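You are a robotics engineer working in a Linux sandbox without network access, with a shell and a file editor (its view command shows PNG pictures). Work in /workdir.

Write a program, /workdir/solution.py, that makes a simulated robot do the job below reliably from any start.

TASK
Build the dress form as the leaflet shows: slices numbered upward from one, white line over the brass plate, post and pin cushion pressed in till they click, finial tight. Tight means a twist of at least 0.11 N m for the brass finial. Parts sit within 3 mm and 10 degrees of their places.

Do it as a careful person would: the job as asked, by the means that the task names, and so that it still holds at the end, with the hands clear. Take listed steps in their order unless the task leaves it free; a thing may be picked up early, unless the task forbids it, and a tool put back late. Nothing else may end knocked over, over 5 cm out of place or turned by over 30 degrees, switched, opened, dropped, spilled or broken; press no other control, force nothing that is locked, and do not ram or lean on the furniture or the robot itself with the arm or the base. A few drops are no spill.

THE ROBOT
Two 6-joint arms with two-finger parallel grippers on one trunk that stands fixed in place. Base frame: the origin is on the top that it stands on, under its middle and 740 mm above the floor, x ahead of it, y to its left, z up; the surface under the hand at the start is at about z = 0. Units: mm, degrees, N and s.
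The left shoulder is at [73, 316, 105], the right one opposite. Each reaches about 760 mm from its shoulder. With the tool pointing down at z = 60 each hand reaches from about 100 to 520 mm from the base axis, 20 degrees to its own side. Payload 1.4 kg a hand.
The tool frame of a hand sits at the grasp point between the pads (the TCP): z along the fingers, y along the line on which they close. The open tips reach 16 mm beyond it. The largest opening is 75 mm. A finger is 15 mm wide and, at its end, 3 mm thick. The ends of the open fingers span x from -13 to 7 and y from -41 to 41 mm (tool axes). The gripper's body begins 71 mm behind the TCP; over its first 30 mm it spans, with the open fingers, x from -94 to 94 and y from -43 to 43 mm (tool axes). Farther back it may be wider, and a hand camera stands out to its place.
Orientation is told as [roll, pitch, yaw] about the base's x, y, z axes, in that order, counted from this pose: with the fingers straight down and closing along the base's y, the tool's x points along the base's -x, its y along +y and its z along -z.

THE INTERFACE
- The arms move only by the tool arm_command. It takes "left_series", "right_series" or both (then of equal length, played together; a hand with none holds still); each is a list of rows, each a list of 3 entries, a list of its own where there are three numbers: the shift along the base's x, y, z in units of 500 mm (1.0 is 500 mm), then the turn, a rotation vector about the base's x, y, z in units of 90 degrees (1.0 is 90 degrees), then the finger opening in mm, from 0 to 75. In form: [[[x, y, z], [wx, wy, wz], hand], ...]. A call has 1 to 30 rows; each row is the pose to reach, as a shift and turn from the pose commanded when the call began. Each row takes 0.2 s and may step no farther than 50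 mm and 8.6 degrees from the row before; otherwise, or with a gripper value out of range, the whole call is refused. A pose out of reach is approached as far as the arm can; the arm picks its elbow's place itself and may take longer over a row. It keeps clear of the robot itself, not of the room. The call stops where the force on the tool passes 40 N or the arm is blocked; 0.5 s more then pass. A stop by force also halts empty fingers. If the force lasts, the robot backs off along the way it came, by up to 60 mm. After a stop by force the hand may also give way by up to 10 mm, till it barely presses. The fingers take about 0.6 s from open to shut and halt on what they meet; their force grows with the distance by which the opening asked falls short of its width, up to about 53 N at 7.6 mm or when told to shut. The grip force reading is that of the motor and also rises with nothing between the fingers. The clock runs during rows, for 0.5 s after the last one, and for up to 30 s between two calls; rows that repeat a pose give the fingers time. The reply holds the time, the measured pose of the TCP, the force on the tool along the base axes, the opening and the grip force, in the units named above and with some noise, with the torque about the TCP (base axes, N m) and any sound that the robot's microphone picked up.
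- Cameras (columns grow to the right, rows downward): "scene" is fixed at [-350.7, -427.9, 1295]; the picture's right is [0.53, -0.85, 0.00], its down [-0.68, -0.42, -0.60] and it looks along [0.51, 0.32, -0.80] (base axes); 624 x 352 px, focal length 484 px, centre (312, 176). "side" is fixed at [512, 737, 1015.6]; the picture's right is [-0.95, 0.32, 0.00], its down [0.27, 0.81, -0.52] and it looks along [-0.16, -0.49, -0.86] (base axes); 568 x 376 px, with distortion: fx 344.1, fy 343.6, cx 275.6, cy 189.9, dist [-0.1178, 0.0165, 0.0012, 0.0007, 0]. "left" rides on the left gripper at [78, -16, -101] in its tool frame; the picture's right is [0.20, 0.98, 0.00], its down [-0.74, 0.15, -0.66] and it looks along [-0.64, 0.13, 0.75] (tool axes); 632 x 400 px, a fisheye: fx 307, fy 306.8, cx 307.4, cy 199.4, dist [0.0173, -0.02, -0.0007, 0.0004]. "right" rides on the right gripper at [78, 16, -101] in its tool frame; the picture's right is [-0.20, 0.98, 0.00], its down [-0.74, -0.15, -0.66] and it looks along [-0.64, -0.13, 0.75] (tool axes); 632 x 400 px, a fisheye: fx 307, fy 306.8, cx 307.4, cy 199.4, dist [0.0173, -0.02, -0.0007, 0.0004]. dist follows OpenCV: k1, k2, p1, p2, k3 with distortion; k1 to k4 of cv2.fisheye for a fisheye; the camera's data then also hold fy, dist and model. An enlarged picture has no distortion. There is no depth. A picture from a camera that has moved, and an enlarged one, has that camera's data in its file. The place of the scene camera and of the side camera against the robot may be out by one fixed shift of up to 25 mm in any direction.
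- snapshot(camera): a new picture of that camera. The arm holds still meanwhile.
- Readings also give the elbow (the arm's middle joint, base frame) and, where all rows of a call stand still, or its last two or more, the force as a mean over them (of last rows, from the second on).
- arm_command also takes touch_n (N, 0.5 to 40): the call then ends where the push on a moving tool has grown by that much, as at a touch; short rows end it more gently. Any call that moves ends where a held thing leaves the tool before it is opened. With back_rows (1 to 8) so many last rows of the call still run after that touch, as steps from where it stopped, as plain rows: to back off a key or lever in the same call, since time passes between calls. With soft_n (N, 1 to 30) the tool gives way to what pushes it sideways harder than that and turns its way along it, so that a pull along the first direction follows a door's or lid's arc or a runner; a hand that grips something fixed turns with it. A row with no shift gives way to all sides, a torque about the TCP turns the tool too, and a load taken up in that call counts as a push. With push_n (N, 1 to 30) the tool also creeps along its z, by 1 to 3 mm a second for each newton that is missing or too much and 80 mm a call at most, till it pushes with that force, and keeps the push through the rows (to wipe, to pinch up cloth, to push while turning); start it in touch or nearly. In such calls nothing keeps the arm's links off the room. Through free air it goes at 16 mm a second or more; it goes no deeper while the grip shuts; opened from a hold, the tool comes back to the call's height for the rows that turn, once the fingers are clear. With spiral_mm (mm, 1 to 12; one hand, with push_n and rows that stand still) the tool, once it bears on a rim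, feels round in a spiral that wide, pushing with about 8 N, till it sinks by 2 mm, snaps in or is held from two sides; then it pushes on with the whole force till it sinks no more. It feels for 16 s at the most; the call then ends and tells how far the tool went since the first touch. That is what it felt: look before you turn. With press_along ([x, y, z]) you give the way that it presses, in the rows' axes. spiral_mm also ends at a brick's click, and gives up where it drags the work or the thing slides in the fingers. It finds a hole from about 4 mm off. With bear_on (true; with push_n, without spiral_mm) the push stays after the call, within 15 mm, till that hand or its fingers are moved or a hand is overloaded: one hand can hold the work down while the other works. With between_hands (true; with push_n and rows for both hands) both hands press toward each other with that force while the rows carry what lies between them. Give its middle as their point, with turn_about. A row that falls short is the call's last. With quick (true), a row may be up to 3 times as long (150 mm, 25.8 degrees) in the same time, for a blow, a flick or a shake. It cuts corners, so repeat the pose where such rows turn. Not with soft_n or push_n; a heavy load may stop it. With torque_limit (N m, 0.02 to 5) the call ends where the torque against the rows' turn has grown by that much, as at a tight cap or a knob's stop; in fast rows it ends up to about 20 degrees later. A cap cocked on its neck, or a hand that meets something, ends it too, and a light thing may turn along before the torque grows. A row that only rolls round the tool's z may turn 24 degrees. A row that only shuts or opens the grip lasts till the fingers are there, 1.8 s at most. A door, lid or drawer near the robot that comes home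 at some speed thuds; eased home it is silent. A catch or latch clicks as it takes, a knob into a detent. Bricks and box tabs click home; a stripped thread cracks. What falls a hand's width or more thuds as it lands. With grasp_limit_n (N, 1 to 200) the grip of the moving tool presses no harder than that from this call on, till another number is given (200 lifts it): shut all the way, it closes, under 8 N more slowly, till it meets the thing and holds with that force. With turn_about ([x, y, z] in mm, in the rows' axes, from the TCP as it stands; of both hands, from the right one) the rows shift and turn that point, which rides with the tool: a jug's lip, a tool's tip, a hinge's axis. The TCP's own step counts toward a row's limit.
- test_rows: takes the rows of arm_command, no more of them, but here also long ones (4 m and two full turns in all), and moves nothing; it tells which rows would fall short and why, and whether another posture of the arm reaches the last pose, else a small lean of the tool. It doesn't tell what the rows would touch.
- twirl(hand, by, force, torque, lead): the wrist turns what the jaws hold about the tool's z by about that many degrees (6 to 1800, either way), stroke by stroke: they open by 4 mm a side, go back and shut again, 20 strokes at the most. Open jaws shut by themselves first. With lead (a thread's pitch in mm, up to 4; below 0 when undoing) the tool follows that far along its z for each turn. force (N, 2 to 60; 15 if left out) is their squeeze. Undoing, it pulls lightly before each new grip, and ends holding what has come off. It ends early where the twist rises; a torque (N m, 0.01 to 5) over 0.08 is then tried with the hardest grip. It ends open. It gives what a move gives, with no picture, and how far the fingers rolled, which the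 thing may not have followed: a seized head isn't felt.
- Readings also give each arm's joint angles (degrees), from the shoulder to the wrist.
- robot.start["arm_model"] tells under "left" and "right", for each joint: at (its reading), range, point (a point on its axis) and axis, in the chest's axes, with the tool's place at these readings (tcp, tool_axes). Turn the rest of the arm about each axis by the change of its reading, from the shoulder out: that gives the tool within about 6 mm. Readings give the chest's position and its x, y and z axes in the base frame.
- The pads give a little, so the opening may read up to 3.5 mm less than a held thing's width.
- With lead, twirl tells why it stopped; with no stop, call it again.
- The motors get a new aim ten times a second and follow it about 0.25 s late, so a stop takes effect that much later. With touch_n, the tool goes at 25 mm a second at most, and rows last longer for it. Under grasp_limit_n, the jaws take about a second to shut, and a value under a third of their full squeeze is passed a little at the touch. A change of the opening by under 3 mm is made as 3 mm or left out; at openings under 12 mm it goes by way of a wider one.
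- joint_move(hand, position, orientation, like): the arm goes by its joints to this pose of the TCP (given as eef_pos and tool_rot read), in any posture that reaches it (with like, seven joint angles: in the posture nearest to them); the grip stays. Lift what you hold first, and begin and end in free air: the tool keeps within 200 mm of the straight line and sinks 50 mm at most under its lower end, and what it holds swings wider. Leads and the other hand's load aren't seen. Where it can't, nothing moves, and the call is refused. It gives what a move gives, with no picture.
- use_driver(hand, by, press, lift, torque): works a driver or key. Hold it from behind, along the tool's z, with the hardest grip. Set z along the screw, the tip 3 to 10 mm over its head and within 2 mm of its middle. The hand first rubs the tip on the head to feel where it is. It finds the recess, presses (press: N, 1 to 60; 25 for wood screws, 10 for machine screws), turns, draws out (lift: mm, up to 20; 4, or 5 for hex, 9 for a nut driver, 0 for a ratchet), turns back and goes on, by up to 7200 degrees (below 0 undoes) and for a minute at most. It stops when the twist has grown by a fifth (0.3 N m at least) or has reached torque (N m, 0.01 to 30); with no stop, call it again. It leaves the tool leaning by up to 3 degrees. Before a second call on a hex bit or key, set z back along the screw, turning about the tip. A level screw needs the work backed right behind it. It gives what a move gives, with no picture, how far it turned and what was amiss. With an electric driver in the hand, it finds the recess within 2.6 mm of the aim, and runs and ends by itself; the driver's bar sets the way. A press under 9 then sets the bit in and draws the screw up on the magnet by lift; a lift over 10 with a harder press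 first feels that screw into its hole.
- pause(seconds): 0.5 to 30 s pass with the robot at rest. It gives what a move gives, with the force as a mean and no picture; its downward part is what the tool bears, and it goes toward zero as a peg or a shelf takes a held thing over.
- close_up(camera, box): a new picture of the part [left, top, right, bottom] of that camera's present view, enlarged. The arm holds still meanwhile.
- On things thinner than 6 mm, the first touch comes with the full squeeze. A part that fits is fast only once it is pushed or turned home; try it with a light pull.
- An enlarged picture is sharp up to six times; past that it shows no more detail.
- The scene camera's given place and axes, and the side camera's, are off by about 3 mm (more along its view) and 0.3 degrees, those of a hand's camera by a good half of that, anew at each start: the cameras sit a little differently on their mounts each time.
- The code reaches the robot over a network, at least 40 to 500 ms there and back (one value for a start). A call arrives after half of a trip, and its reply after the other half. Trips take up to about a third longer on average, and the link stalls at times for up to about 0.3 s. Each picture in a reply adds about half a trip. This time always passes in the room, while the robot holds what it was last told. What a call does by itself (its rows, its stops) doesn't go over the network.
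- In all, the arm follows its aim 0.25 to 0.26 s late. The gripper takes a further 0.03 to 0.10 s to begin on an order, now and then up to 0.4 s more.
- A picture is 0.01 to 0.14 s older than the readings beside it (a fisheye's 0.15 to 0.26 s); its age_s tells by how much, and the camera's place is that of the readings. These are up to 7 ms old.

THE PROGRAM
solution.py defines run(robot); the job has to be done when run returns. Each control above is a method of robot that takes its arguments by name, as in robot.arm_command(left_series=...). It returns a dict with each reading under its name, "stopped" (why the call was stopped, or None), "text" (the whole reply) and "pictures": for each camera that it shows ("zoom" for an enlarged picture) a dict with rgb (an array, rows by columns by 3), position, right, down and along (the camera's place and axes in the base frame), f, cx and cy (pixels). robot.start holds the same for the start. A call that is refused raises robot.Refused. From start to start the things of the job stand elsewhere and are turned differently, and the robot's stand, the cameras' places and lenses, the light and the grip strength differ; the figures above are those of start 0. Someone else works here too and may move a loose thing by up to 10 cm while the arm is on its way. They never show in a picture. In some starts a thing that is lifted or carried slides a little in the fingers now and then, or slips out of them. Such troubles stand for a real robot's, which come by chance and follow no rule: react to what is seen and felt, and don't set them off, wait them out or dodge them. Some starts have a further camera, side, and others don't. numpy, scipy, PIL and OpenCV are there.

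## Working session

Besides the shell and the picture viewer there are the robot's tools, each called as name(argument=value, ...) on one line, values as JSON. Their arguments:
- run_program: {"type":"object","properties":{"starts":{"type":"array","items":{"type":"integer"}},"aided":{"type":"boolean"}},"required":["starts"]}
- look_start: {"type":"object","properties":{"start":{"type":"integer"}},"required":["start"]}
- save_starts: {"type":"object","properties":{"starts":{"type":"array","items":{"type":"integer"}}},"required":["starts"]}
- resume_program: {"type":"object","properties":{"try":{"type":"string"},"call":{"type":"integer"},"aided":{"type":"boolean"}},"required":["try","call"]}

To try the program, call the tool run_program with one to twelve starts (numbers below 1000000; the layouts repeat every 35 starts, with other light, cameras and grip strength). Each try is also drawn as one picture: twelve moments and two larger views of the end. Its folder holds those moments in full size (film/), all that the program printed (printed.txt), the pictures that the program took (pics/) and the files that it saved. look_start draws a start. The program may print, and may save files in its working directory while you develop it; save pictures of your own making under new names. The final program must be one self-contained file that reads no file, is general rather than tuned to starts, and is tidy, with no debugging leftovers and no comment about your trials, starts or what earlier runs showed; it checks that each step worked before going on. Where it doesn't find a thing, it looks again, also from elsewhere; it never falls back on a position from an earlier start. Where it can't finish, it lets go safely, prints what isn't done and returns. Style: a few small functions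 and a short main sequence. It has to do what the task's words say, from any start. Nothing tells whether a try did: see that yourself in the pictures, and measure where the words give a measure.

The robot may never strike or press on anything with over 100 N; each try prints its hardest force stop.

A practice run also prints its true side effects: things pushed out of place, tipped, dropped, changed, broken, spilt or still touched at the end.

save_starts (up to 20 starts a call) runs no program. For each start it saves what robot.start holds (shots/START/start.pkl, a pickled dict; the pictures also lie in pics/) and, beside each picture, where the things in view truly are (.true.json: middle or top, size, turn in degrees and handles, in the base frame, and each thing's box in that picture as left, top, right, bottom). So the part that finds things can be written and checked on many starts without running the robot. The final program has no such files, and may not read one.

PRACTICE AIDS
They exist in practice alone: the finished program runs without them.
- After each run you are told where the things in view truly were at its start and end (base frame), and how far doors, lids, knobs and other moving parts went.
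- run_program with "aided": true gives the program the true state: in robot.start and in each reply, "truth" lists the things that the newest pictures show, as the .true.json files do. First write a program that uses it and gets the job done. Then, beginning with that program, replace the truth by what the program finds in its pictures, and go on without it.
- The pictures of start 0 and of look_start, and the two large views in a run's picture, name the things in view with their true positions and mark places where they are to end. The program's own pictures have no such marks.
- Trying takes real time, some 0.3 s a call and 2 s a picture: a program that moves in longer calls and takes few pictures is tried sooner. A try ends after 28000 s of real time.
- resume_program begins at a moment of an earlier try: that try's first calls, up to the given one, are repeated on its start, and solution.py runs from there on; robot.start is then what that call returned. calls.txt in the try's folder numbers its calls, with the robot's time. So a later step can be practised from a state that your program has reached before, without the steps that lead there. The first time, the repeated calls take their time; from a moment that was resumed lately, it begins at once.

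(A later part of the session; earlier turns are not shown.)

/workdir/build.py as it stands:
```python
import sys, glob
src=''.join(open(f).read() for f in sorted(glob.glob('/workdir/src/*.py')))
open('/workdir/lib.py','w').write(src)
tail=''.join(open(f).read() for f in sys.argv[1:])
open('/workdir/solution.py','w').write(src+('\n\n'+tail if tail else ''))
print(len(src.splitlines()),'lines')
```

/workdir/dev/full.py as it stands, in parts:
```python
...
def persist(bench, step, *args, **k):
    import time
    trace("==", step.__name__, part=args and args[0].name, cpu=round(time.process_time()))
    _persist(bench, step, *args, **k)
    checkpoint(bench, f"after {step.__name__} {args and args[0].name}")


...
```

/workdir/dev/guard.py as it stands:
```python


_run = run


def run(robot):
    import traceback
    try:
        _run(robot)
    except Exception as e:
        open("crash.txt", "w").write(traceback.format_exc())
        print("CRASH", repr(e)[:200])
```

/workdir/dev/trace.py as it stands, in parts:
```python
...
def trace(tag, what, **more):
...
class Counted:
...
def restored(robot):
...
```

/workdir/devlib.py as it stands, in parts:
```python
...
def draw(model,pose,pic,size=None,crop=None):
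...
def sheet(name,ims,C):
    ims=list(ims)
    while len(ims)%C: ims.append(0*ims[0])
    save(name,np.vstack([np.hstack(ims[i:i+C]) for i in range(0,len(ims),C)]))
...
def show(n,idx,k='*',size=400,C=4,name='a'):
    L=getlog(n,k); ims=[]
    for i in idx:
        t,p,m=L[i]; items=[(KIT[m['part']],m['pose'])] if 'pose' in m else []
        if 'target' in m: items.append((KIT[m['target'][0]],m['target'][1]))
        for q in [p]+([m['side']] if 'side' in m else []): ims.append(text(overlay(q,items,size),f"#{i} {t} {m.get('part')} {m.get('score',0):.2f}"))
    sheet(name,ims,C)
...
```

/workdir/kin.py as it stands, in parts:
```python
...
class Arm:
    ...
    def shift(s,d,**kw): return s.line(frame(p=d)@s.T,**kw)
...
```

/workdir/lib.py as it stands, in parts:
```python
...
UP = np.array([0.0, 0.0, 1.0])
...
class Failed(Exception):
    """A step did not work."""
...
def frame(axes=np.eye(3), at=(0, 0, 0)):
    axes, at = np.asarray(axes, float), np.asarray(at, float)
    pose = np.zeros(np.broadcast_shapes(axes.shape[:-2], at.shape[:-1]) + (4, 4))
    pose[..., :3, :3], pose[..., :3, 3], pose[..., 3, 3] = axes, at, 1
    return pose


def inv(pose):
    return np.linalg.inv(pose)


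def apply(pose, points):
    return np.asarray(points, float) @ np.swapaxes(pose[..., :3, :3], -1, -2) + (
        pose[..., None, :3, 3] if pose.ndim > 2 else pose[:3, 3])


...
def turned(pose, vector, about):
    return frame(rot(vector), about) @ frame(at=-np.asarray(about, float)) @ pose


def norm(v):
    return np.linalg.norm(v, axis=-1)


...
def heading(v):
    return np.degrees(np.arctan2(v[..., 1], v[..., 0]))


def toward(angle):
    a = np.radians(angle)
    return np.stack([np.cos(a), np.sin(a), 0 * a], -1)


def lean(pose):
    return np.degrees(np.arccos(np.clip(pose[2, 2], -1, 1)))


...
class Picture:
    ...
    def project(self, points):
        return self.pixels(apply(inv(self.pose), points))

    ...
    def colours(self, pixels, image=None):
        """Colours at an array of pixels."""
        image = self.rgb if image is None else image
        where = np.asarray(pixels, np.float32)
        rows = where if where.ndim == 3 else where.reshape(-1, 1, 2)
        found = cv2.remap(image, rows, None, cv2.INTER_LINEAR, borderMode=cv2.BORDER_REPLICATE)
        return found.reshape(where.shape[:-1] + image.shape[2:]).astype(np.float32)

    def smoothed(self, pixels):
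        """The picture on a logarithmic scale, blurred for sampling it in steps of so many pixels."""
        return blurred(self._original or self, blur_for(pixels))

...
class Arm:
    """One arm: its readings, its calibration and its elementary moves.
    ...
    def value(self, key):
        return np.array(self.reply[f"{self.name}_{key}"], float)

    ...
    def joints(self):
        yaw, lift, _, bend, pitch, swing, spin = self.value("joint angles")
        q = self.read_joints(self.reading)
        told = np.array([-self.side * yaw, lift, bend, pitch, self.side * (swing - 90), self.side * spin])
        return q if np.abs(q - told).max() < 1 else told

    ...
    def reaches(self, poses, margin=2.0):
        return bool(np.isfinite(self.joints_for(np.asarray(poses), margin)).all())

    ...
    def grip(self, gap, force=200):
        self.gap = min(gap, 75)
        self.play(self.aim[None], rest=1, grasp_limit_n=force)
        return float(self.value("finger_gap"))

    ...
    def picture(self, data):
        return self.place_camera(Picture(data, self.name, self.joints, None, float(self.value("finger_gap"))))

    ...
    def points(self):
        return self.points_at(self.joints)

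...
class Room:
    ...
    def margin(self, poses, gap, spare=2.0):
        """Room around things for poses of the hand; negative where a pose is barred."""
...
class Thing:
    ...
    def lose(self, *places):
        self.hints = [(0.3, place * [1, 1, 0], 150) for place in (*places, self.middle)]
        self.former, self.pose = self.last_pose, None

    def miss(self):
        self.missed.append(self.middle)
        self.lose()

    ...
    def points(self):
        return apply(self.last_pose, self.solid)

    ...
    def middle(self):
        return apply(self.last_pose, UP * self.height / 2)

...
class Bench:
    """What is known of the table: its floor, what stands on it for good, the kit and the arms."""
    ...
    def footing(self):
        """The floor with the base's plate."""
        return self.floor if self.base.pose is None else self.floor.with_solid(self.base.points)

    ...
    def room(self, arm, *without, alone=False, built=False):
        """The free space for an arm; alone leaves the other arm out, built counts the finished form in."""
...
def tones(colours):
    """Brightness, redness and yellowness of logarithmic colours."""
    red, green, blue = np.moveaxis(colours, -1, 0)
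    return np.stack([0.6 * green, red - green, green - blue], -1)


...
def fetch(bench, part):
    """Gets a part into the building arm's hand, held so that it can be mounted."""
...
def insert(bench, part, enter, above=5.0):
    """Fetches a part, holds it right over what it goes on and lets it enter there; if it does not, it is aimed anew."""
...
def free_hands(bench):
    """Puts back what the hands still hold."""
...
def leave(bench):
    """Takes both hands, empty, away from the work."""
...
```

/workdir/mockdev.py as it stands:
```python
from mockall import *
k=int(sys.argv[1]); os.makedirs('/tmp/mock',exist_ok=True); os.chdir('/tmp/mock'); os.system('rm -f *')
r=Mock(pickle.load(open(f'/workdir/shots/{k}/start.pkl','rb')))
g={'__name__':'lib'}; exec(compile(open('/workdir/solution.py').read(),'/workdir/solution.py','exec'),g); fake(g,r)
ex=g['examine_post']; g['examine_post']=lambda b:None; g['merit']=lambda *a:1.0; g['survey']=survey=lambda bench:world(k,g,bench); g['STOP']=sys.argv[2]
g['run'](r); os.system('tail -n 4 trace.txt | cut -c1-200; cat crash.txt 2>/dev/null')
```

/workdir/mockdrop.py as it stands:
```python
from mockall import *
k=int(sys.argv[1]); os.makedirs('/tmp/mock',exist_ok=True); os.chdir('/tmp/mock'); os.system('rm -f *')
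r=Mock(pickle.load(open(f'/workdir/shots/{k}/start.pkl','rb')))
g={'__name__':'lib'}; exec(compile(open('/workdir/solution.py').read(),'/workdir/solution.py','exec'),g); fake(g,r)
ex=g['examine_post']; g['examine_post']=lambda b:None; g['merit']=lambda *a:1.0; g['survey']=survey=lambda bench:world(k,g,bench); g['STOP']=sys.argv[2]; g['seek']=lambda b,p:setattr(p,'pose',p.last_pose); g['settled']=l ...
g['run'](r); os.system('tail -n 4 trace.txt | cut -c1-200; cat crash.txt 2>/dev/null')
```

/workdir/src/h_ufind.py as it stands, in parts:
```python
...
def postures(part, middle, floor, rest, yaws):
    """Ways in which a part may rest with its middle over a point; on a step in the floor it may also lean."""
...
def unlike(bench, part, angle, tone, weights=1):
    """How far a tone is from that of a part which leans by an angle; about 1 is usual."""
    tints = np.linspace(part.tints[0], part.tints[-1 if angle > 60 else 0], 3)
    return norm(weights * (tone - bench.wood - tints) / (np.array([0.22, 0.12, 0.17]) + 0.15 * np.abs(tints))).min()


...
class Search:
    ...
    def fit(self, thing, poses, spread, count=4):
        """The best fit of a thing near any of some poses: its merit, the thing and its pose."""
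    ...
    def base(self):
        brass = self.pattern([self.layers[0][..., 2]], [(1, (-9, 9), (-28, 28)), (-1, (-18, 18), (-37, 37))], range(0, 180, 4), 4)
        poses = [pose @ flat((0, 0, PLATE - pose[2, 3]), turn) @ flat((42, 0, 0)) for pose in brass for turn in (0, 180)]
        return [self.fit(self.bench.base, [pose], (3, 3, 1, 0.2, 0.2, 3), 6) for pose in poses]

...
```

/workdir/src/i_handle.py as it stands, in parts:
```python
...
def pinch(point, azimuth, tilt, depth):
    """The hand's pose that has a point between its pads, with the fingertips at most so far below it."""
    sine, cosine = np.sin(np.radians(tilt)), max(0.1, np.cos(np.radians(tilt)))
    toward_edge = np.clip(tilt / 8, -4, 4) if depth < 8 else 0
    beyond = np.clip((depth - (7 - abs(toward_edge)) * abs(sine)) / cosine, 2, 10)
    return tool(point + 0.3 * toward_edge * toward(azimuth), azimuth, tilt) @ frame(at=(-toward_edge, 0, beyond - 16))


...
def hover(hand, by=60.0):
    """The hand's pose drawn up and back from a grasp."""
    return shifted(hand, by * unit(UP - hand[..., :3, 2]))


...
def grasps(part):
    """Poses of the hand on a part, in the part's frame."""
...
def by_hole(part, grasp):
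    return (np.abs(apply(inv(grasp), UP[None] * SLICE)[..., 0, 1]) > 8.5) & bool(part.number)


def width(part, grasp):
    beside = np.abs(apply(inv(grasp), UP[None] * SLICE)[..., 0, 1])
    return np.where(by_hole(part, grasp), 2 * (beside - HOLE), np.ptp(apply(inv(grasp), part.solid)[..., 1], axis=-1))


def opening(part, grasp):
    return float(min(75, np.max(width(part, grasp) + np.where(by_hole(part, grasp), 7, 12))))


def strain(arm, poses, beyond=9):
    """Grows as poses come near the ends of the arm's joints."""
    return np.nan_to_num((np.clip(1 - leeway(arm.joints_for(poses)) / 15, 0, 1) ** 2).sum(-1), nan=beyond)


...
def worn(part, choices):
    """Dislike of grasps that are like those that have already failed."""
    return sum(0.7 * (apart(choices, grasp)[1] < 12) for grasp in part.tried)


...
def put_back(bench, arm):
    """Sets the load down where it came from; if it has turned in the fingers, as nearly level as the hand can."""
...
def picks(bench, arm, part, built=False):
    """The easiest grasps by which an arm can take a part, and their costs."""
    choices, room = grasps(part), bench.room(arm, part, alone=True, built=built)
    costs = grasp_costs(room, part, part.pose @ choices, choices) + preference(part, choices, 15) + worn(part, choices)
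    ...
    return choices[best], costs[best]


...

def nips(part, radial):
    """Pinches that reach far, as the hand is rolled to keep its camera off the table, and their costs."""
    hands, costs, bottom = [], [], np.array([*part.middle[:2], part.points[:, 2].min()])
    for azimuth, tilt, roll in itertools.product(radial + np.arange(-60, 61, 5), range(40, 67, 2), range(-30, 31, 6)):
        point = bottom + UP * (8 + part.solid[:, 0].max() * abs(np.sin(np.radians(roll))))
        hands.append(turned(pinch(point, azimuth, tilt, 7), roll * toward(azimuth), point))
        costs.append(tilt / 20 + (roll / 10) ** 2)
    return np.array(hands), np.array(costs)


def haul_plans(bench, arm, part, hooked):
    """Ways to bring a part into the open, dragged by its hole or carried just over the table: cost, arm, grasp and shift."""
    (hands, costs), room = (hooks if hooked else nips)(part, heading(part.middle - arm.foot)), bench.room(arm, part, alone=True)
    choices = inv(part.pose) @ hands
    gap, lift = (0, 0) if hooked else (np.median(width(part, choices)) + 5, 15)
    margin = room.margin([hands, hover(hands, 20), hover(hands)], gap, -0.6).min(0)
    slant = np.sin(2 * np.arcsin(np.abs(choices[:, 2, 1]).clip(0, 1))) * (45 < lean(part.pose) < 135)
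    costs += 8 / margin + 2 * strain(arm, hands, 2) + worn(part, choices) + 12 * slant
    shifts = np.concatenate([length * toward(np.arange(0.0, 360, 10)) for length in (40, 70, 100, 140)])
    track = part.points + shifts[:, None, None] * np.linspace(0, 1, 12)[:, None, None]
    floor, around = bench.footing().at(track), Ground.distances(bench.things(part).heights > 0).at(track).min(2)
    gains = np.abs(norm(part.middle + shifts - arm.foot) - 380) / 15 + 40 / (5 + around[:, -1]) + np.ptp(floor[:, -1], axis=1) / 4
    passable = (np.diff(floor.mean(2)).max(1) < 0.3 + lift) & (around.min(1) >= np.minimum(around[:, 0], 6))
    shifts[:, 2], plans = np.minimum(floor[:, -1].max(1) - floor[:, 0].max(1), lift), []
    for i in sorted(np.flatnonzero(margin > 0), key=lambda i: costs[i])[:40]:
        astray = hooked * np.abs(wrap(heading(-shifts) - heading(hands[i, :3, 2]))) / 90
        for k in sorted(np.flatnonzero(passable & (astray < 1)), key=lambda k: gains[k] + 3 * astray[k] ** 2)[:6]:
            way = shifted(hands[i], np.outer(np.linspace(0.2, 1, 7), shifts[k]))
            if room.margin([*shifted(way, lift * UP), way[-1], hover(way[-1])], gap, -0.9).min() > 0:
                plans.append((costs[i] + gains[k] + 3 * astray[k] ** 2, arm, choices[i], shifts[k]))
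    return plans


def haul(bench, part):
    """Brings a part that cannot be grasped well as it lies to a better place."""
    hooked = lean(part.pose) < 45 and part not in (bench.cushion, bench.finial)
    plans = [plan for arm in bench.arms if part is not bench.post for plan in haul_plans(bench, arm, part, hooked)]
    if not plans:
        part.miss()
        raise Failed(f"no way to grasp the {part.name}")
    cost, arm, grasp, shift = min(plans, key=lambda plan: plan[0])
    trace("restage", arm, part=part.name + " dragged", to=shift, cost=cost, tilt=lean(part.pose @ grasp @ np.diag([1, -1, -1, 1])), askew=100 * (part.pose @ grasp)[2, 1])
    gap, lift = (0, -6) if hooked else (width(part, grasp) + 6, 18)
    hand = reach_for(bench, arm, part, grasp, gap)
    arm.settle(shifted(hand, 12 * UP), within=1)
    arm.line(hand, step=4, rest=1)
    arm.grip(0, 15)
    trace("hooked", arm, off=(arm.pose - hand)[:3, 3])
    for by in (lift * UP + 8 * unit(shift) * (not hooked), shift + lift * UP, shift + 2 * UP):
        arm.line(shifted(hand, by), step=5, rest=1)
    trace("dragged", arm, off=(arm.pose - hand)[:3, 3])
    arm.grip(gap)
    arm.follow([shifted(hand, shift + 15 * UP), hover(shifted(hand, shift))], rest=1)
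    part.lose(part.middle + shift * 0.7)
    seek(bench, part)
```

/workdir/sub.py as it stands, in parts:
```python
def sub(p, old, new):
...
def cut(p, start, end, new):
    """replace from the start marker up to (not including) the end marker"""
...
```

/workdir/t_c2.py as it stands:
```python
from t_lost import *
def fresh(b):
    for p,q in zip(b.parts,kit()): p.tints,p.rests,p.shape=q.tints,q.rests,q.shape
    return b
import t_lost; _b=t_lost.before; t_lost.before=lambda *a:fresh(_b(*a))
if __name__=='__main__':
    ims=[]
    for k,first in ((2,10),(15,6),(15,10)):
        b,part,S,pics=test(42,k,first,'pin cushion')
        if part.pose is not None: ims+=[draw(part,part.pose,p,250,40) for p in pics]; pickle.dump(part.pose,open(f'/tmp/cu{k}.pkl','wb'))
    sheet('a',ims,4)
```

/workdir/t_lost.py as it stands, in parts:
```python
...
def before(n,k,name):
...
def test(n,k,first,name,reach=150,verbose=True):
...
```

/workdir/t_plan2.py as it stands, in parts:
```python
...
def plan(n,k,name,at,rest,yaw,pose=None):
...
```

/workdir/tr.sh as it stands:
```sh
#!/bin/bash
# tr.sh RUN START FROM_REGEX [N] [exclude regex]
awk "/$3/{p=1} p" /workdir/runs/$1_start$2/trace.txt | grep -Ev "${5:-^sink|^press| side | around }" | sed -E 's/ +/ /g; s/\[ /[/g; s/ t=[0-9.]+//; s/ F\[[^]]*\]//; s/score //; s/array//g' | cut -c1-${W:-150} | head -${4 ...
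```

```bash
cd /workdir && export OMP_NUM_THREADS=1 OPENBLAS_NUM_THREADS=1 && cat > e1.py <<'E'
from sub import *
cut('i_handle','def nips(','def haul_plans(','''def nips(part, radial):
    """Pinches that reach far, as the hand is rolled to keep its camera off the table, and their costs."""
    hands, costs, bottom = [], [], np.array([*part.middle[:2], part.points[:, 2].min()])
    for azimuth, tilt, roll in itertools.product(radial + np.arange(-60, 61, 5), range(40, 67, 2), range(-30, 31, 6)):
        point = bottom + UP * (8 + part.solid[:, 0].max() * abs(np.sin(np.radians(roll))))
        hands.append(turned(pinch(point, azimuth, tilt, 7), roll * toward(azimuth), point))
        costs.append(tilt / 20 + (roll / 10) ** 2)
    return np.array(hands), np.array(costs)


def end_nips(part, _):
    """Shallow pinches on the two ends of a part that lies on its side, and their costs."""
    ways = list(itertools.product(heading(part.pose[:3, 2]) + np.array([90, 270]), range(-30, 67, 4), (4, 6)))
    return np.array([pinch(part.middle, *way) for way in ways]), np.array([abs(tilt) / 20 - depth / 2 for _, tilt, depth in ways])


''')
sub('i_handle','''    slant = np.sin(2 * np.arcsin(np.abs(choices[:, 2, 1]).clip(0, 1))) * (45 < lean(part.pose) < 135)
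    costs += 8 / margin + 2 * strain(arm, hands, 2) + worn(part, choices) + 12 * slant
''','''    costs += 8 / margin + 2 * strain(arm, hands, 2) + worn(part, choices)
''')
sub('i_handle','''    (hands, costs), room = (hooks if hooked else nips)(part, heading(part.middle - arm.foot)), bench.room(arm, part, alone=True)
''','''    ways = hooks if hooked else end_nips if 70 < lean(part.pose) < 110 else nips
    (hands, costs), room = ways(part, heading(part.middle - arm.foot)), bench.room(arm, part, alone=True)
''')
E
python3 e1.py; python3 build.py; cat > t_f2.py <<'E'
from t_c2 import *
b,part,S,pics=test(42,19,483,'finial')
for z in (1,3):
    v,_,pose=S.fit(part,postures(part,np.array([507.,-63,0]),b.footing(),90,range(0,360,15)),(7,7,z,3,3,4),3); part.pose=pose; print(v,part.middle,lean(pose),heading(pose[:3,2]))
v,_,pose=S.fit(part,postures(part,np.array([507.,-63,0]),b.footing(),90,[-90])[:1],(7,7,4,3,3,4),3); part.pose=pose; print(v,part.middle,lean(pose),heading(pose[:3,2]))
sheet('a',[draw(part,pose,p,250,35) for p in pics],4)
for arm in b.arms:
    print(arm.name,len(picks(b,arm,part)[0]))
    P=sorted(haul_plans(b,arm,part,False),key=lambda p:p[0])[:3]
    for c,a,g,s in P: print(round(c,1),s,'closing along axis',g[2,1].round(2),'width',width(part,g),'tilt',180-lean(part.pose@g), 'tips z',apply(part.pose@g,[(7,0,16),(-7,0,16)])[:,2].round(1))
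E
python3 t_f2.py
```

```text
2619 lines
   fits [(np.float64(0.28), [504.0, -67.0, 22.0], 24, False), (np.float64(0.27), [505.0, -67.0, 22.0], 8, False)]
   fits [(np.float64(0.31), [508.0, -64.0, 19.0], 78, False), (np.float64(0.29), [506.0, -70.0, 20.0], 91, False)]
19 finial None None 5
0.3288548596400755 [508.02 -64.4   18.66] 77.95175753013051 100.83495560883583
0.2964427117663697 [507.91 -64.48  18.74] 77.93863491848916 101.37046944848544
0.27566767372785683 [506.01 -69.32  19.85] 90.56249648754488 -90.82731418323968
left 0
7.4 [-121.24   70.      0.  ] closing along axis -1.0 width 29.779421675384675 tilt 54.0 tips z [15.9 27.2]
7.7 [-89.99 107.25  -8.  ] closing along axis -1.0 width 29.779421675384675 tilt 54.0 tips z [15.9 27.2]
7.8 [-131.56   47.88    0.  ] closing along axis -1.0 width 29.779421675384675 tilt 54.0 tips z [15.9 27.2]
right 0
3.2 [ -89.99 -107.25    0.  ] closing along axis -1.0 width 29.779421675384675 tilt 54.0 tips z [15.9 27.2]
3.2 [-140.    0.    0.] closing along axis -1.0 width 29.779421675384675 tilt 54.0 tips z [15.9 27.2]
3.6 [-137.87  -24.31    0.  ] closing along axis -1.0 width 29.779421675384675 tilt 54.0 tips z [15.9 27.2]
```

View /workdir/v/a.png

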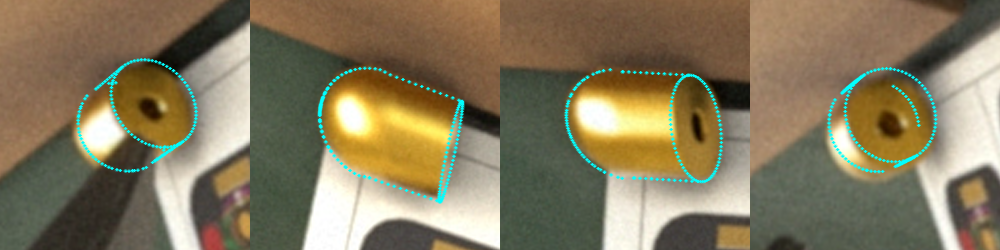

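```bash
cd /workdir && export OMP_NUM_THREADS=1 OPENBLAS_NUM_THREADS=1 && cat > t_f2.py <<'E'
from t_c2 import *
for first in (483,507):
  b,part,S,pics=test(42,19,first,'finial')
  for yaw in (-90,-105,-120):
    pose=postures(part,np.array([507.,-66,0]),b.footing(),90,[yaw])[0]
    for it in range(2):
        v,_,pose=S.fit(part,[pose],(7,7,1,3,3,4) if it==0 else (2,2,2,5,5,5),3); part.pose=pose; print(yaw,it,round(v,2),part.middle,round(lean(pose)),round(heading(pose[:3,2])))
  points = apply(pose, 0.8 * part.solid + 0.1 * part.height * UP)
  tone = np.median([tones(picture.colours(picture.project(points), picture.smoothed(1))) for picture in pics], (0, 1)); print(tone-b.wood,unlike(b,part,90,tone))
E
python3 t_f2.py
```

```text
   fits [(np.float64(0.28), [504.0, -67.0, 22.0], 24, False), (np.float64(0.27), [505.0, -67.0, 22.0], 8, False)]
   fits [(np.float64(0.31), [508.0, -64.0, 19.0], 78, False), (np.float64(0.29), [506.0, -70.0, 20.0], 91, False)]
19 finial None None 5
-90 0 0.26 [506.71 -69.3   18.68] 91 -91
-90 1 0.23 [506.64 -69.34  18.88] 91 -91
-105 0 0.2 [505.09 -67.59  20.  ] 91 -105
-105 1 0.27 [504.54 -68.21  20.85] 92 -102
-120 0 0.24 [510.01 -59.32  19.69] 90 -120
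-120 1 0.22 [510.19 -59.28  19.7 ] 91 -119
[ 0.13 -0.01  0.54] 0.4371016893030059
   fits [(np.float64(0.23), [498.0, -66.0, 24.0], 16, False), (np.float64(0.0), [517.0, -59.0, 21.0], 16, True)]
   fits [(np.float64(0.28), [510.0, -58.0, 12.0], 90, False), (np.float64(0.28), [511.0, -68.0, 18.0], 90, False)]
19 finial None None 5
-90 0 0.21 [505.74 -64.46  18.62] 90 -91
-90 1 0.18 [505.71 -64.5   18.56] 90 -91
-105 0 0.28 [515.45 -67.26  19.76] 90 -104
-105 1 0.35 [515.63 -67.21  19.68] 90 -103
-120 0 -0.1 [516.18 -77.33  19.59] 90 -120
-120 1 -0.09 [516.51 -77.84  19.2 ] 90 -118
[-0.06 -0.16 -0.09] 2.9974179584166127
```

```bash
cd /workdir && W=190 ./tr.sh 042 19 "== mount .*slice 12" 40 "^sink|^press| side | around |^at |^gripped| held |^put "
```

```text
== mount {'part': 'slice 12', 'cpu': 573}
restage left [310. 162.6 335.1] gap 20.7 part=slice 12 dragged to=[-0. -40. 0.] cost=13.7 tilt=30.0 askew=-0.0
#355 look slice 12 0.95 at [544.2 454.2 1.9] lean 1 moved [-1.2 1. -0.5] [-1.2 -3.7 -1.3]
hooked left [543.2 453.4 28.4] gap 0.0 off=[0.5 0.7 -0.8]
dragged left [541. 414.2 30.1] gap 0.0 off=[-1.7 -38.5 0.9]
found [544. 426. 0.] {'slice 12': (0.66, ([545., 421., 9.]))}
restage left [390.6 561. 102.4] gap 75.1 part=slice 12 dragged to=[0. 40. 0.] cost=15.8 tilt=30.0 askew=0.0
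#360 look slice 12 1.01 at [545.9 421.5 1.9] lean 1 moved [0.9 0.1 -0.6] [-0.2 0.5 -0.3]
hooked left [546.3 423.1 32.4] gap 0.0 off=[1.8 0.2 3.2]
dragged left [543.2 458.3 30.1] gap 0.0 off=[-1.3 35.3 0.9]
found [546. 449. 0.] {'slice 12': (0.61, ([544., 453., 9.]))}
restage left [388.3 581.7 102.1] gap 75.1 part=slice 12 dragged to=[-0. -40. 0.] cost=14.1 tilt=30.0 askew=-0.0
#365 look slice 12 0.99 at [544.2 451.9 2.2] lean 0 moved [0.3 -0.9 -0.3] [0.2 0.7 -0.1]
hooked left [544.4 449.7 30.8] gap 0.0 off=[1.5 -0.7 1.3]
dragged left [541.3 410.9 30.5] gap 0.0 off=[-1.7 -39.5 1. ]
found [544. 424. 0.] {'slice 12': (0.65, ([545., 418., 9.]))}
restage left [389.8 557.6 106.1] gap 74.8 part=slice 12 dragged to=[0. 40. 0.] cost=16.1 tilt=30.0 askew=25.0
#370 look slice 12 1.03 at [545.8 416.5 1.8] lean 1 moved [0.5 -1.2 -0.3] [-0.2 0.5 -0.4]
hooked left [542.6 418.6 31.9] gap 0.0 off=[1.3 1.5 3.2]
dragged left [541.1 454.1 32.6] gap 0.0 off=[-0.2 37.1 4. ]
found [546. 445. 0.] {'slice 12': (0.62, ([543., 448., 9.]))}
FAILED the slice 12 cannot be grasped the right way {}
#375 base base 0.76 at [323.4 135.6 8.4] lean 0 moved [1.8 -0.3 0.3] [0. -0. 0.1]
restage left [224.5 106.2 129.8] gap 75.1 part=slice 12 dragged to=[6.9 -39.4 0. ] cost=14.3 tilt=30.0 askew=0.0
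#376 look slice 12 0.99 at [543.1 447. 2. ] lean 1 moved [0.1 -0.6 -0.1] [0.2 0.8 0.2]
hooked left [542.4 445.5 29.5] gap 0.0 off=[-0. 0.3 0.1]
dragged left [546.1 408.3 31.2] gap 0.0 off=[3.6 -36.9 1.9]
found [548. 419. 0.] {'slice 12': (0.65, ([548., 415., 9.]))}
restage left [347.4 392.3 106.7] gap 75.1 part=slice 12 dragged to=[0. 40. 0.] cost=16.0 tilt=30.0 askew=0.0
#381 look slice 12 1.04 at [549.5 413.1 2. ] lean 1 moved [1.3 -1.6 -0.4] [-0.1 0.4 -0. ]
hooked left [550.3 415.1 35.2] gap 0.0 off=[2.6 1.1 5.8]
dragged left [546.7 453.8 36.5] gap 0.0 off=[-1. 39.8 7.1]
found [549. 441. 0.] {'slice 12': (0.59, ([548., 446., 9.]))}
restage left [390.6 572.3 101.6] gap 75.1 part=slice 12 dragged to=[-6.9 -39.4 0. ] cost=14.4 tilt=30.0 askew=-0.0
#386 look slice 12 0.99 at [548.7 445.1 2. ] lean 1 moved [0.3 -0.8 -0.2] [0.1 0.5 -0.8]
hooked left [547.3 444.3 27.5] gap 0.0 off=[0.2 0.4 -1.9]
dragged left [539.4 406. 29.2] gap 0.0 off=[-7.7 -37.9 -0.1]
found [544. 418. 0.] {'slice 12': (0.59, ([542., 413., 9.]))}
restage left [386. 547.7 99.8] gap 75.1 part=slice 12 dragged to=[13.7 37.6 0. ] cost=16.4 tilt=34.0 askew=0.0
#391 look slice 12 0.95 at [543.7 411.1 2.1] lean 1 moved [1.4 -2.1 -0.3] [0.2 0.2 -0.2]
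```

```bash
cd /workdir && export OMP_NUM_THREADS=1 OPENBLAS_NUM_THREADS=1 && grep -o "'slice 12': ([^)]*)[^)]*)" runs/042_start19/trace.txt | head -1; W=190 ./tr.sh 042 19 "== mount .*slice 12" 90 "^sink|^press| side | around |^at |^gripped| held |^put |^hooked|^dragged|^found| look " | sed -n 10,24p; cat > t_s12.py <<'E'
from t_c2 import *
b=fresh(before(42,19,'slice 12')); part=next(p for p in b.parts if p.name=='slice 12'); arm=b.builder
print(part.middle,heading(part.pose[:3,0]),heading(part.middle-arm.foot),norm(part.middle-arm.foot))
G=grasps(part); H=part.pose@G; room=b.room(arm,part,alone=True)
for g,h in zip(G,H):
    print(round(heading(-h[:3,0])),round(180-lean(h)),bool(by_hole(part,g)),arm.reaches(h),room.margin([h,hover(h,20),hover(h)],opening(part,g)),end=' | ')
show(42,[355,356,357,358],19,250)
E
python3 t_s12.py
```

```text
'slice 12': (0.47, array([546., 453.,   9.]))
restage left [390.6 572.3 101.6] gap 75.1 part=slice 12 dragged to=[-6.9 -39.4 0. ] cost=14.4 tilt=30.0 askew=-0.0
restage left [386. 547.7 99.8] gap 75.1 part=slice 12 dragged to=[13.7 37.6 0. ] cost=16.4 tilt=34.0 askew=0.0
FAILED the slice 12 cannot be grasped the right way {}
#396 base base 0.68 at [324.3 136.6 8.6] lean 0 moved [0.9 1. 0.2] [0. -0. 0.2]
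restage left [226. 108.8 133.3] gap 74.5 part=slice 12 dragged to=[-6.9 -39.4 0. ] cost=14.7 tilt=30.0 askew=-0.0
restage left [350.2 388.8 102.4] gap 74.8 part=slice 12 to=[330. 420. 8.] cost=15.7 lean=[1.3 0. ] tilt=[40.5 40. ]
fetch left [312.3 440.7 88. ] gap 19.7 part=slice 12 cost=[5.8 4.4] tilt=40.0
#412 align slice 12 0.80 at [324.2 136.6 271.3] lean 0 moved [-0.2 0.2 0. ] [0.2 0.2 0.1] | post [323.2 136.5 7.4] 0.77
error left [312.1 132.8 295.3] gap 9.5 error=[-0.7 0.6 0.9] turn=[-0.3 0.2 0.1]
#416 align slice 12 0.79 at [323.3 137. 269.9] lean 0 moved [-0.1 0.1 -0. ] [0.2 0.2 0.1] | post [322.6 135.9 7.6] 0.75
error left [310.9 133.2 293.8] gap 9.5 error=[-1.3 -0.2 -0.7] turn=[0. 0.3 -0.2]
#417 seat slice 12 0.67 at [323.4 136.1 212.9] lean 0 moved [0.8 0.2 0.3] [0.3 0.1 0.1]
== checkpoint call 1721 cpu=674 before after mount slice 12
== mount {'part': 'neck', 'cpu': 674}
fetch left [295.4 144.6 334.2] gap 19.4 part=neck cost=[3. 0.1] tilt=50.0
[545.89 453.08   8.84] 8.00432627273832 17.486511807177795 509.5121878227357
101 38 False False [-1. -1. -1.] | 101 33 False False [-1. -1. -1.] | 100 29 False False [-1. -1. -1.] | 100 24 False False [-1. -1. -1.] | 99 19 False False [-1. -1. -1.] | 99 14 False False [-1. -1. -1.] | 99 9 False False [-1. -1. -1.] | 98 5 False False [-1. -1. -1.] | 98 5 False False [-1. -1. -1.] | 97 8 False False [-1. -1. -1.] | 97 13 False False [-1. -1. -1.] | 97 17 False False [-1. -1. -1.] | 96 22 False False [-1. -1. -1.] | 96 27 False False [-1. -1. -1.] | 95 32 False False [-1. -1. -1.] | 95 37 False False [-1. -1. -1.] | 94 42 False False [-1. -1. -1.] | 93 47 False False [-1. -1. -1.] | 92 52 False False [-1. -1. -1.] | -86 42 False False [-1. -1. -1.] | -85 37 False False [-1. -1. -1.] | -85 32 False False [-1. -1. -1.] | -84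 27 False False [-1. -1. -1.] | -84 22 False False [-1. -1. -1.] | -83 17 False False [-1. -1. -1.] | -83 13 False False [-1. -1. -1.] | -83 8 False False [-1. -1. -1.] | -82 5 False False [-1. -1. -1.] | -82 5 False False [-1. -1. -1.] | -81 9 False False [-1. -1. -1.] | -81 14 False False [-1. -1. -1.] | -81 19 False False [-1. -1. -1.] | -80 24 False False [-1. -1. -1.] | -80 29 False False [-1. -1. -1.] | -79 33 False False [-1. -1. -1.] | -79 38 False False [-1. -1. -1.] | -78 43 False False [-1. -1. -1.] | -77 48 False False [-1. -1. -1.] | 101 38 False False [-1. -1. -1.] | 101 33 False False [-1. -1. -1.] | 100 29 False False [-1. -1. -1.] | 100 24 False False [-1. -1. -1.] | 99 19 False False [-1. -1. -1.] | 99 14 False False [-1. -1. -1.] | 99 9 False False [-1. -1. -1.] | 98 5 False False [-1. -1. -1.] | 98 5 False False [-1. -1. -1.] | 97 8 False False [-1. -1. -1.] | 97 13 False False [-1. -1. -1.] | 97 17 False False [-1. -1. -1.] | 96 22 False False [-1. -1. -1.] | 96 27 False False [-1. -1. -1.] | 95 32 False False [-1. -1. -1.] | 95 37 False False [-1. -1. -1.] | 94 42 False False [-1. -1. -1.] | 93 47 False False [-1. -1. -1.] | 92 52 False False [-1. -1. -1.] | -86 42 False False [-1. -1. -1.] | -85 37 False False [-1. -1. -1.] | -85 32 False False [-1. -1. -1.] | -84 27 False False [-1. -1. -1.] | -84 22 False False [-1. -1. -1.] | -83 17 False False [-1. -1. -1.] | -83 13 False False [-1. -1. -1.] | -83 8 False False [-1. -1. -1.] | -82 5 False False [-1. -1. -1.] | -82 5 False False [-1. -1. -1.] | -81 9 False False [-1. -1. -1.] | -81 14 False False [-1. -1. -1.] | -81 19 False False [-1. -1. -1.] | -80 24 False False [-1. -1. -1.] | -80 29 False False [-1. -1. -1.] | -79 33 False False [-1. -1. -1.] | -79 38 False False [-1. -1. -1.] | -78 43 False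 False [-1. -1. -1.] | -77 48 False False [-1. -1. -1.] | 96 27 True False [-1. -1. -1.] | 96 27 True False [-1. -1. -1.] | 95 32 True False [-1. -1. -1.] | 95 32 True False [-1. -1. -1.] | 95 37 True False [-1. -1. -1.] | 95 37 True False [-1. -1. -1.] | 94 42 True False [-1. -1. -1.] | 94 42 True False [-1. -1. -1.] | 93 47 True False [-1. -1. -1.] | 93 47 True False [-1. -1. -1.] | 92 52 True False [-1. -1. -1.] | 92 52 True False [-1. -1. -1.] | -80 24 True False [-1. -1. -1.] | -80 24 True False [-1. -1. -1.] | -80 29 True False [-1. -1. -1.] | -80 29 True False [-1. -1. -1.] | -79 33 True False [-1. -1. -1.] | -79 33 True False [-1. -1. -1.] | -79 38 True False [-1. -1. -1.] | -79 38 True False [-1. -1. -1.] | -78 43 True False [-1. -1. -1.] | -78 43 True False [-1. -1. -1.] | -77 48 True False [-1. -1. -1.] | -77 48 True False [-1. -1. -1.] | 
```

View /workdir/v/a.png

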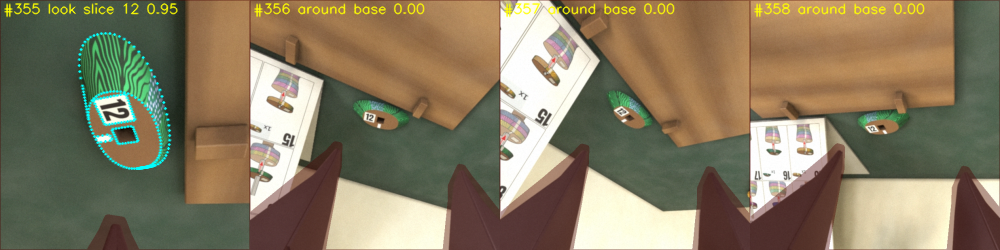

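```bash
cd /workdir && export OMP_NUM_THREADS=1 OPENBLAS_NUM_THREADS=1 && cat > e1.py <<'E'
from sub import *
cut('i_handle','def haul_plans(','    margin = room.margin([hands, hover(hands, 20), hover(hands)], gap, -0.6)','''def haul_plans(bench, arm, part, kind):
    """Ways to bring a part into the open, dragged by its hole or carried just over the table: cost, arm, kind, grasp and shift."""
    (hands, costs), room = kind(part, heading(part.middle - arm.foot)), bench.room(arm, part, alone=True)
    choices, hooked = inv(part.pose) @ hands, kind is hooks
    gap, lift = (0, 0) if hooked else (min(75, np.median(width(part, choices)) + 5), 15)
''')
sub('i_handle','''    for i in sorted(np.flatnonzero(margin > 0), key''','''    for i in sorted(np.flatnonzero((margin > 0) & (hooked | (width(part, choices) < 69))), key''')
sub('i_handle','** 2, arm, choices[i], shifts[k]))','** 2, arm, kind, choices[i], shifts[k]))')
cut('i_handle','    hooked = lean(part.pose) < 45 and','    if not plans:','''    kinds = [end_nips if 70 < lean(part.pose) < 110 else nips]
    if lean(part.pose) < 45 and part not in (bench.cushion, bench.finial):
        kinds = [hooks, nips] if len(part.tried) > 1 else [hooks]
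    plans = [plan for arm in bench.arms for kind in kinds for plan in haul_plans(bench, arm, part, kind)]
''')
sub('i_handle','    cost, arm, grasp, shift = min(plans, key=lambda plan: plan[0])\n','    cost, arm, kind, grasp, shift = min(plans, key=lambda plan: plan[0])\n    hooked = kind is hooks\n')
sub('i_handle','part.name + " dragged"','part.name + " " + kind.__name__')
E
python3 e1.py; python3 build.py; cat > t_s12.py <<'E'
from t_c2 import *
b=fresh(before(42,19,'slice 12')); part=next(p for p in b.parts if p.name=='slice 12'); arm=b.builder
for turn in (0,9):
  part.pose=turned(part.pose,UP*turn,part.middle)
  for kind in (hooks,nips):
    P=sorted(haul_plans(b,arm,part,kind),key=lambda p:p[0])[:30:6]
    for c,a,_,g,s in P: print(kind.__name__,round(c,1),s,'closing',g[:3,1].round(2),'width',width(part,g).round(),bool(by_hole(part,g)),'tilt',round(180-lean(part.pose@g)), 'tips z',apply(part.pose@g,[(7,y,16) for y in (-35,-18,18,35)])[:,2].round(1))
E
python3 t_s12.py
```

```text
2621 lines
hooks 13.7 [ -0. -40.   0.] closing [-0.86  0.51 -0.08] width 55.0 False tilt 30 tips z [12.3 12.3 12.3 12.3]
hooks 14.2 [ -0. -40.   0.] closing [-0.76  0.65 -0.08] width 63.0 False tilt 34 tips z [12.3 12.3 12.3 12.3]
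hooks 14.4 [ -0. -40.   0.] closing [-0.49  0.87 -0.06] width 76.0 False tilt 30 tips z [12.3 12.3 12.3 12.3]
hooks 14.6 [ -0. -40.   0.] closing [-0.76  0.65 -0.08] width 63.0 False tilt 38 tips z [12.3 12.3 12.3 12.3]
hooks 14.8 [ -0. -40.   0.] closing [-0.49  0.87 -0.06] width 76.0 False tilt 34 tips z [12.3 12.3 12.3 12.3]
nips 14.3 [ -0. -40.   0.] closing [ 0.72  0.69 -0.07] width 66.0 False tilt 40 tips z [ 6.9  5.2  1.4 -0.4]
nips 14.5 [ -0. -40.   0.] closing [ 0.72  0.69 -0.07] width 66.0 False tilt 46 tips z [ 6.9  5.2  1.4 -0.4]
nips 14.6 [ 13.68 -37.59   0.  ] closing [ 0.72  0.69 -0.07] width 66.0 False tilt 44 tips z [ 6.9  5.2  1.4 -0.4]
nips 14.8 [ 13.68 -37.59   0.  ] closing [ 0.72  0.69 -0.07] width 66.0 False tilt 48 tips z [ 6.9  5.2  1.4 -0.4]
nips 15.1 [ 20.   -34.64   0.  ] closing [ 0.72  0.69 -0.07] width 66.0 False tilt 48 tips z [ 6.9  5.2  1.4 -0.4]
hooks 14.1 [  6.95 -39.39   0.  ] closing [-0.77  0.63 -0.08] width 62.0 False tilt 30 tips z [12.3 12.3 12.3 12.3]
hooks 14.6 [ -0. -40.   0.] closing [-0.77  0.63 -0.08] width 62.0 False tilt 34 tips z [12.3 12.3 12.3 12.3]
hooks 14.9 [ 13.68 -37.59   0.  ] closing [-0.77  0.63 -0.08] width 62.0 False tilt 34 tips z [12.3 12.3 12.3 12.3]
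hooks 15.1 [ 20.   -34.64   0.  ] closing [-0.77  0.63 -0.08] width 62.0 False tilt 30 tips z [12.3 12.3 12.3 12.3]
hooks 15.4 [ -0. -70.   0.] closing [-0.51  0.86 -0.07] width 76.0 False tilt 30 tips z [12.3 12.3 12.3 12.3]
nips 13.5 [  6.95 -39.39   0.  ] closing [ 0.7   0.71 -0.07] width 67.0 False tilt 40 tips z [ 6.9  5.2  1.4 -0.4]
nips 14.2 [  6.95 -39.39   0.  ] closing [0.7  0.71 0.03] width 67.0 False tilt 42 tips z [1.4 1.4 1.4 1.4]
nips 14.4 [ 13.68 -37.59   0.  ] closing [0.7  0.71 0.03] width 67.0 False tilt 44 tips z [1.4 1.4 1.4 1.4]
nips 14.6 [  6.95 -39.39   0.  ] closing [ 0.82  0.58 -0.06] width 59.0 False tilt 40 tips z [ 6.9  5.2  1.4 -0.4]
nips 14.6 [  6.95 -39.39   0.  ] closing [ 0.82  0.58 -0.06] width 59.0 False tilt 42 tips z [ 6.9  5.2  1.4 -0.4]
```

```bash
cd /workdir && export OMP_NUM_THREADS=1 OPENBLAS_NUM_THREADS=1 && cat > e1.py <<'E'
from sub import *
sub('i_handle','cost, arm, kind, grasp and shift','cost, arm, grasp and shift')
sub('i_handle','** 2, arm, kind, choices[i], shifts[k]))','** 2, arm, choices[i], shifts[k]))')
cut('i_handle','        kinds = [hooks, nips] if len(part.tried) > 1 else [hooks]','    trace("restage", arm, part=part.name + " "','''        kinds = [nips, hooks] if len(part.tried) % 3 == 2 else [hooks, nips]
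    for kind in kinds:
        if plans := [plan for arm in bench.arms for plan in haul_plans(bench, arm, part, kind)]:
            break
    else:
        part.miss()
        raise Failed(f"no way to grasp the {part.name}")
    (cost, arm, grasp, shift), hooked = min(plans, key=lambda plan: plan[0]), kind is hooks
''')
E
python3 e1.py; cat > dev/drops2.py <<'E'


DICE, LEFT, _play = [None], {"pin cushion": 2, "post": 1, "stem": 3, "finial": 3}, Arm.play


def play(self, joints, rest=0, **options):
    if DICE[0] is None:
        DICE[0] = np.random.default_rng(int(abs(self.robot.start["left_eef_pos"][0] * 10 + self.robot.start["right_eef_pos"][1] * 1000)))
    part = self.load
    if part and BRINGING and rest == 2 and len(joints) > 6 and LEFT.get(part.name):
        LEFT[part.name] -= 1
        i = int(DICE[0].integers(1, len(joints) - 3))
        _play(self, joints[:i])
        self.gap, self.load = min(75.0, float(self.value("finger_gap")) + 8), None
        _play(self, joints[i:i + 3])
        part.lose(self.pose[:3, 3])
        trace("DROP", self, part=part.name, row=i, of=len(joints))
        self.grip(0)
        raise Failed(f"the {part.name} was let go")
    return _play(self, joints, rest, **options)


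BRINGING, _bring = [], bring


def bring(*args):
    BRINGING.append(1)
    try:
        return _bring(*args)
    finally:
        BRINGING.pop()


Arm.play = play


def just_fetch(bench, part):
    put_back(bench, fetch(bench, part))


def just_insert(bench, part):
    insert(bench, part, onto_tip)


def run(robot):
    bench = restored(robot) or Bench(Counted(robot))
    if bench.centre is None:
        for step in (survey, locate_all, clear_way, turn_base):
            persist(bench, step)
    for step, part in [*((mount, part) for part in bench.parts[:4]), (just_fetch, bench.parts[-4]), (just_insert, bench.finial)]:
        try:
            if not part.mounted:
                persist(bench, step, part, attempts=9)
        except Missing as reason:
            print("SKIPPING", part.name, reason)
            trace("SKIP", part.name)
            with contextlib.suppress(Failed):
                free_hands(bench)
            if part is bench.post:
                break
            part.mounted, part.seat = True, frame(at=-UP * 20)
            part.pose = bench.base.pose @ part.seat
    leave(bench)
E
python3 build.py dev/trace.py dev/full.py dev/guard.py && python3 mockdev.py 0 collar | tail -3; python3 build.py dev/trace.py dev/full.py dev/drops2.py dev/guard.py && timeout 500 python3 mockdrop.py 0 none | tail -20
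```

```text
2622 lines
down left t=0.0 [327.6 131.3 179. ] F[ 0.1 -1.   0. ] gap 30.0 depth=103.8 want=103.0 off=[-0.9 -0. ] stopped=None
#30 seat collar score 0.90 at [332.1 129.7  31.9] lean 0 moved [0. 0. 0.] [ 0.  0. -0.]
== checkpoint call 135 t=0.0 cpu=28 before after mount collar
2622 lines
sink left t=0.0 [330.8 130.1 285.3] F[ 0.1 -1.   0. ] gap 24.423232274702762 depth=3.0 lead=0.0 off=[-0.2 -0.1] turn=[ 0.1  0.2 -0. ]
sink left t=0.0 [330.5 130.3 282.5] F[ 0.1 -1.   0. ] gap 24.423232274702762 depth=5.8 lead=0.7 off=[-0.5  0.1] turn=[ 0.   0.1 -0. ]
sink left t=0.0 [331.  130.1 279.7] F[ 0.1 -1.   0. ] gap 24.423232274702762 depth=8.7 lead=1.3 off=[-0.1 -0.1] turn=[-0. -0. -0.]
== checkpoint call 405 t=0.0 cpu=86 before after just_insert finial
Trying again: the pin cushion was let go
Trying again: the pin cushion was let go
Trying again: the post was let go
Trying again: the stem was let go
Trying again: the stem was let go
Trying again: the stem was let go
Trying again: the finial was let go
Trying again: the finial was let go
Trying again: the finial was let go
```

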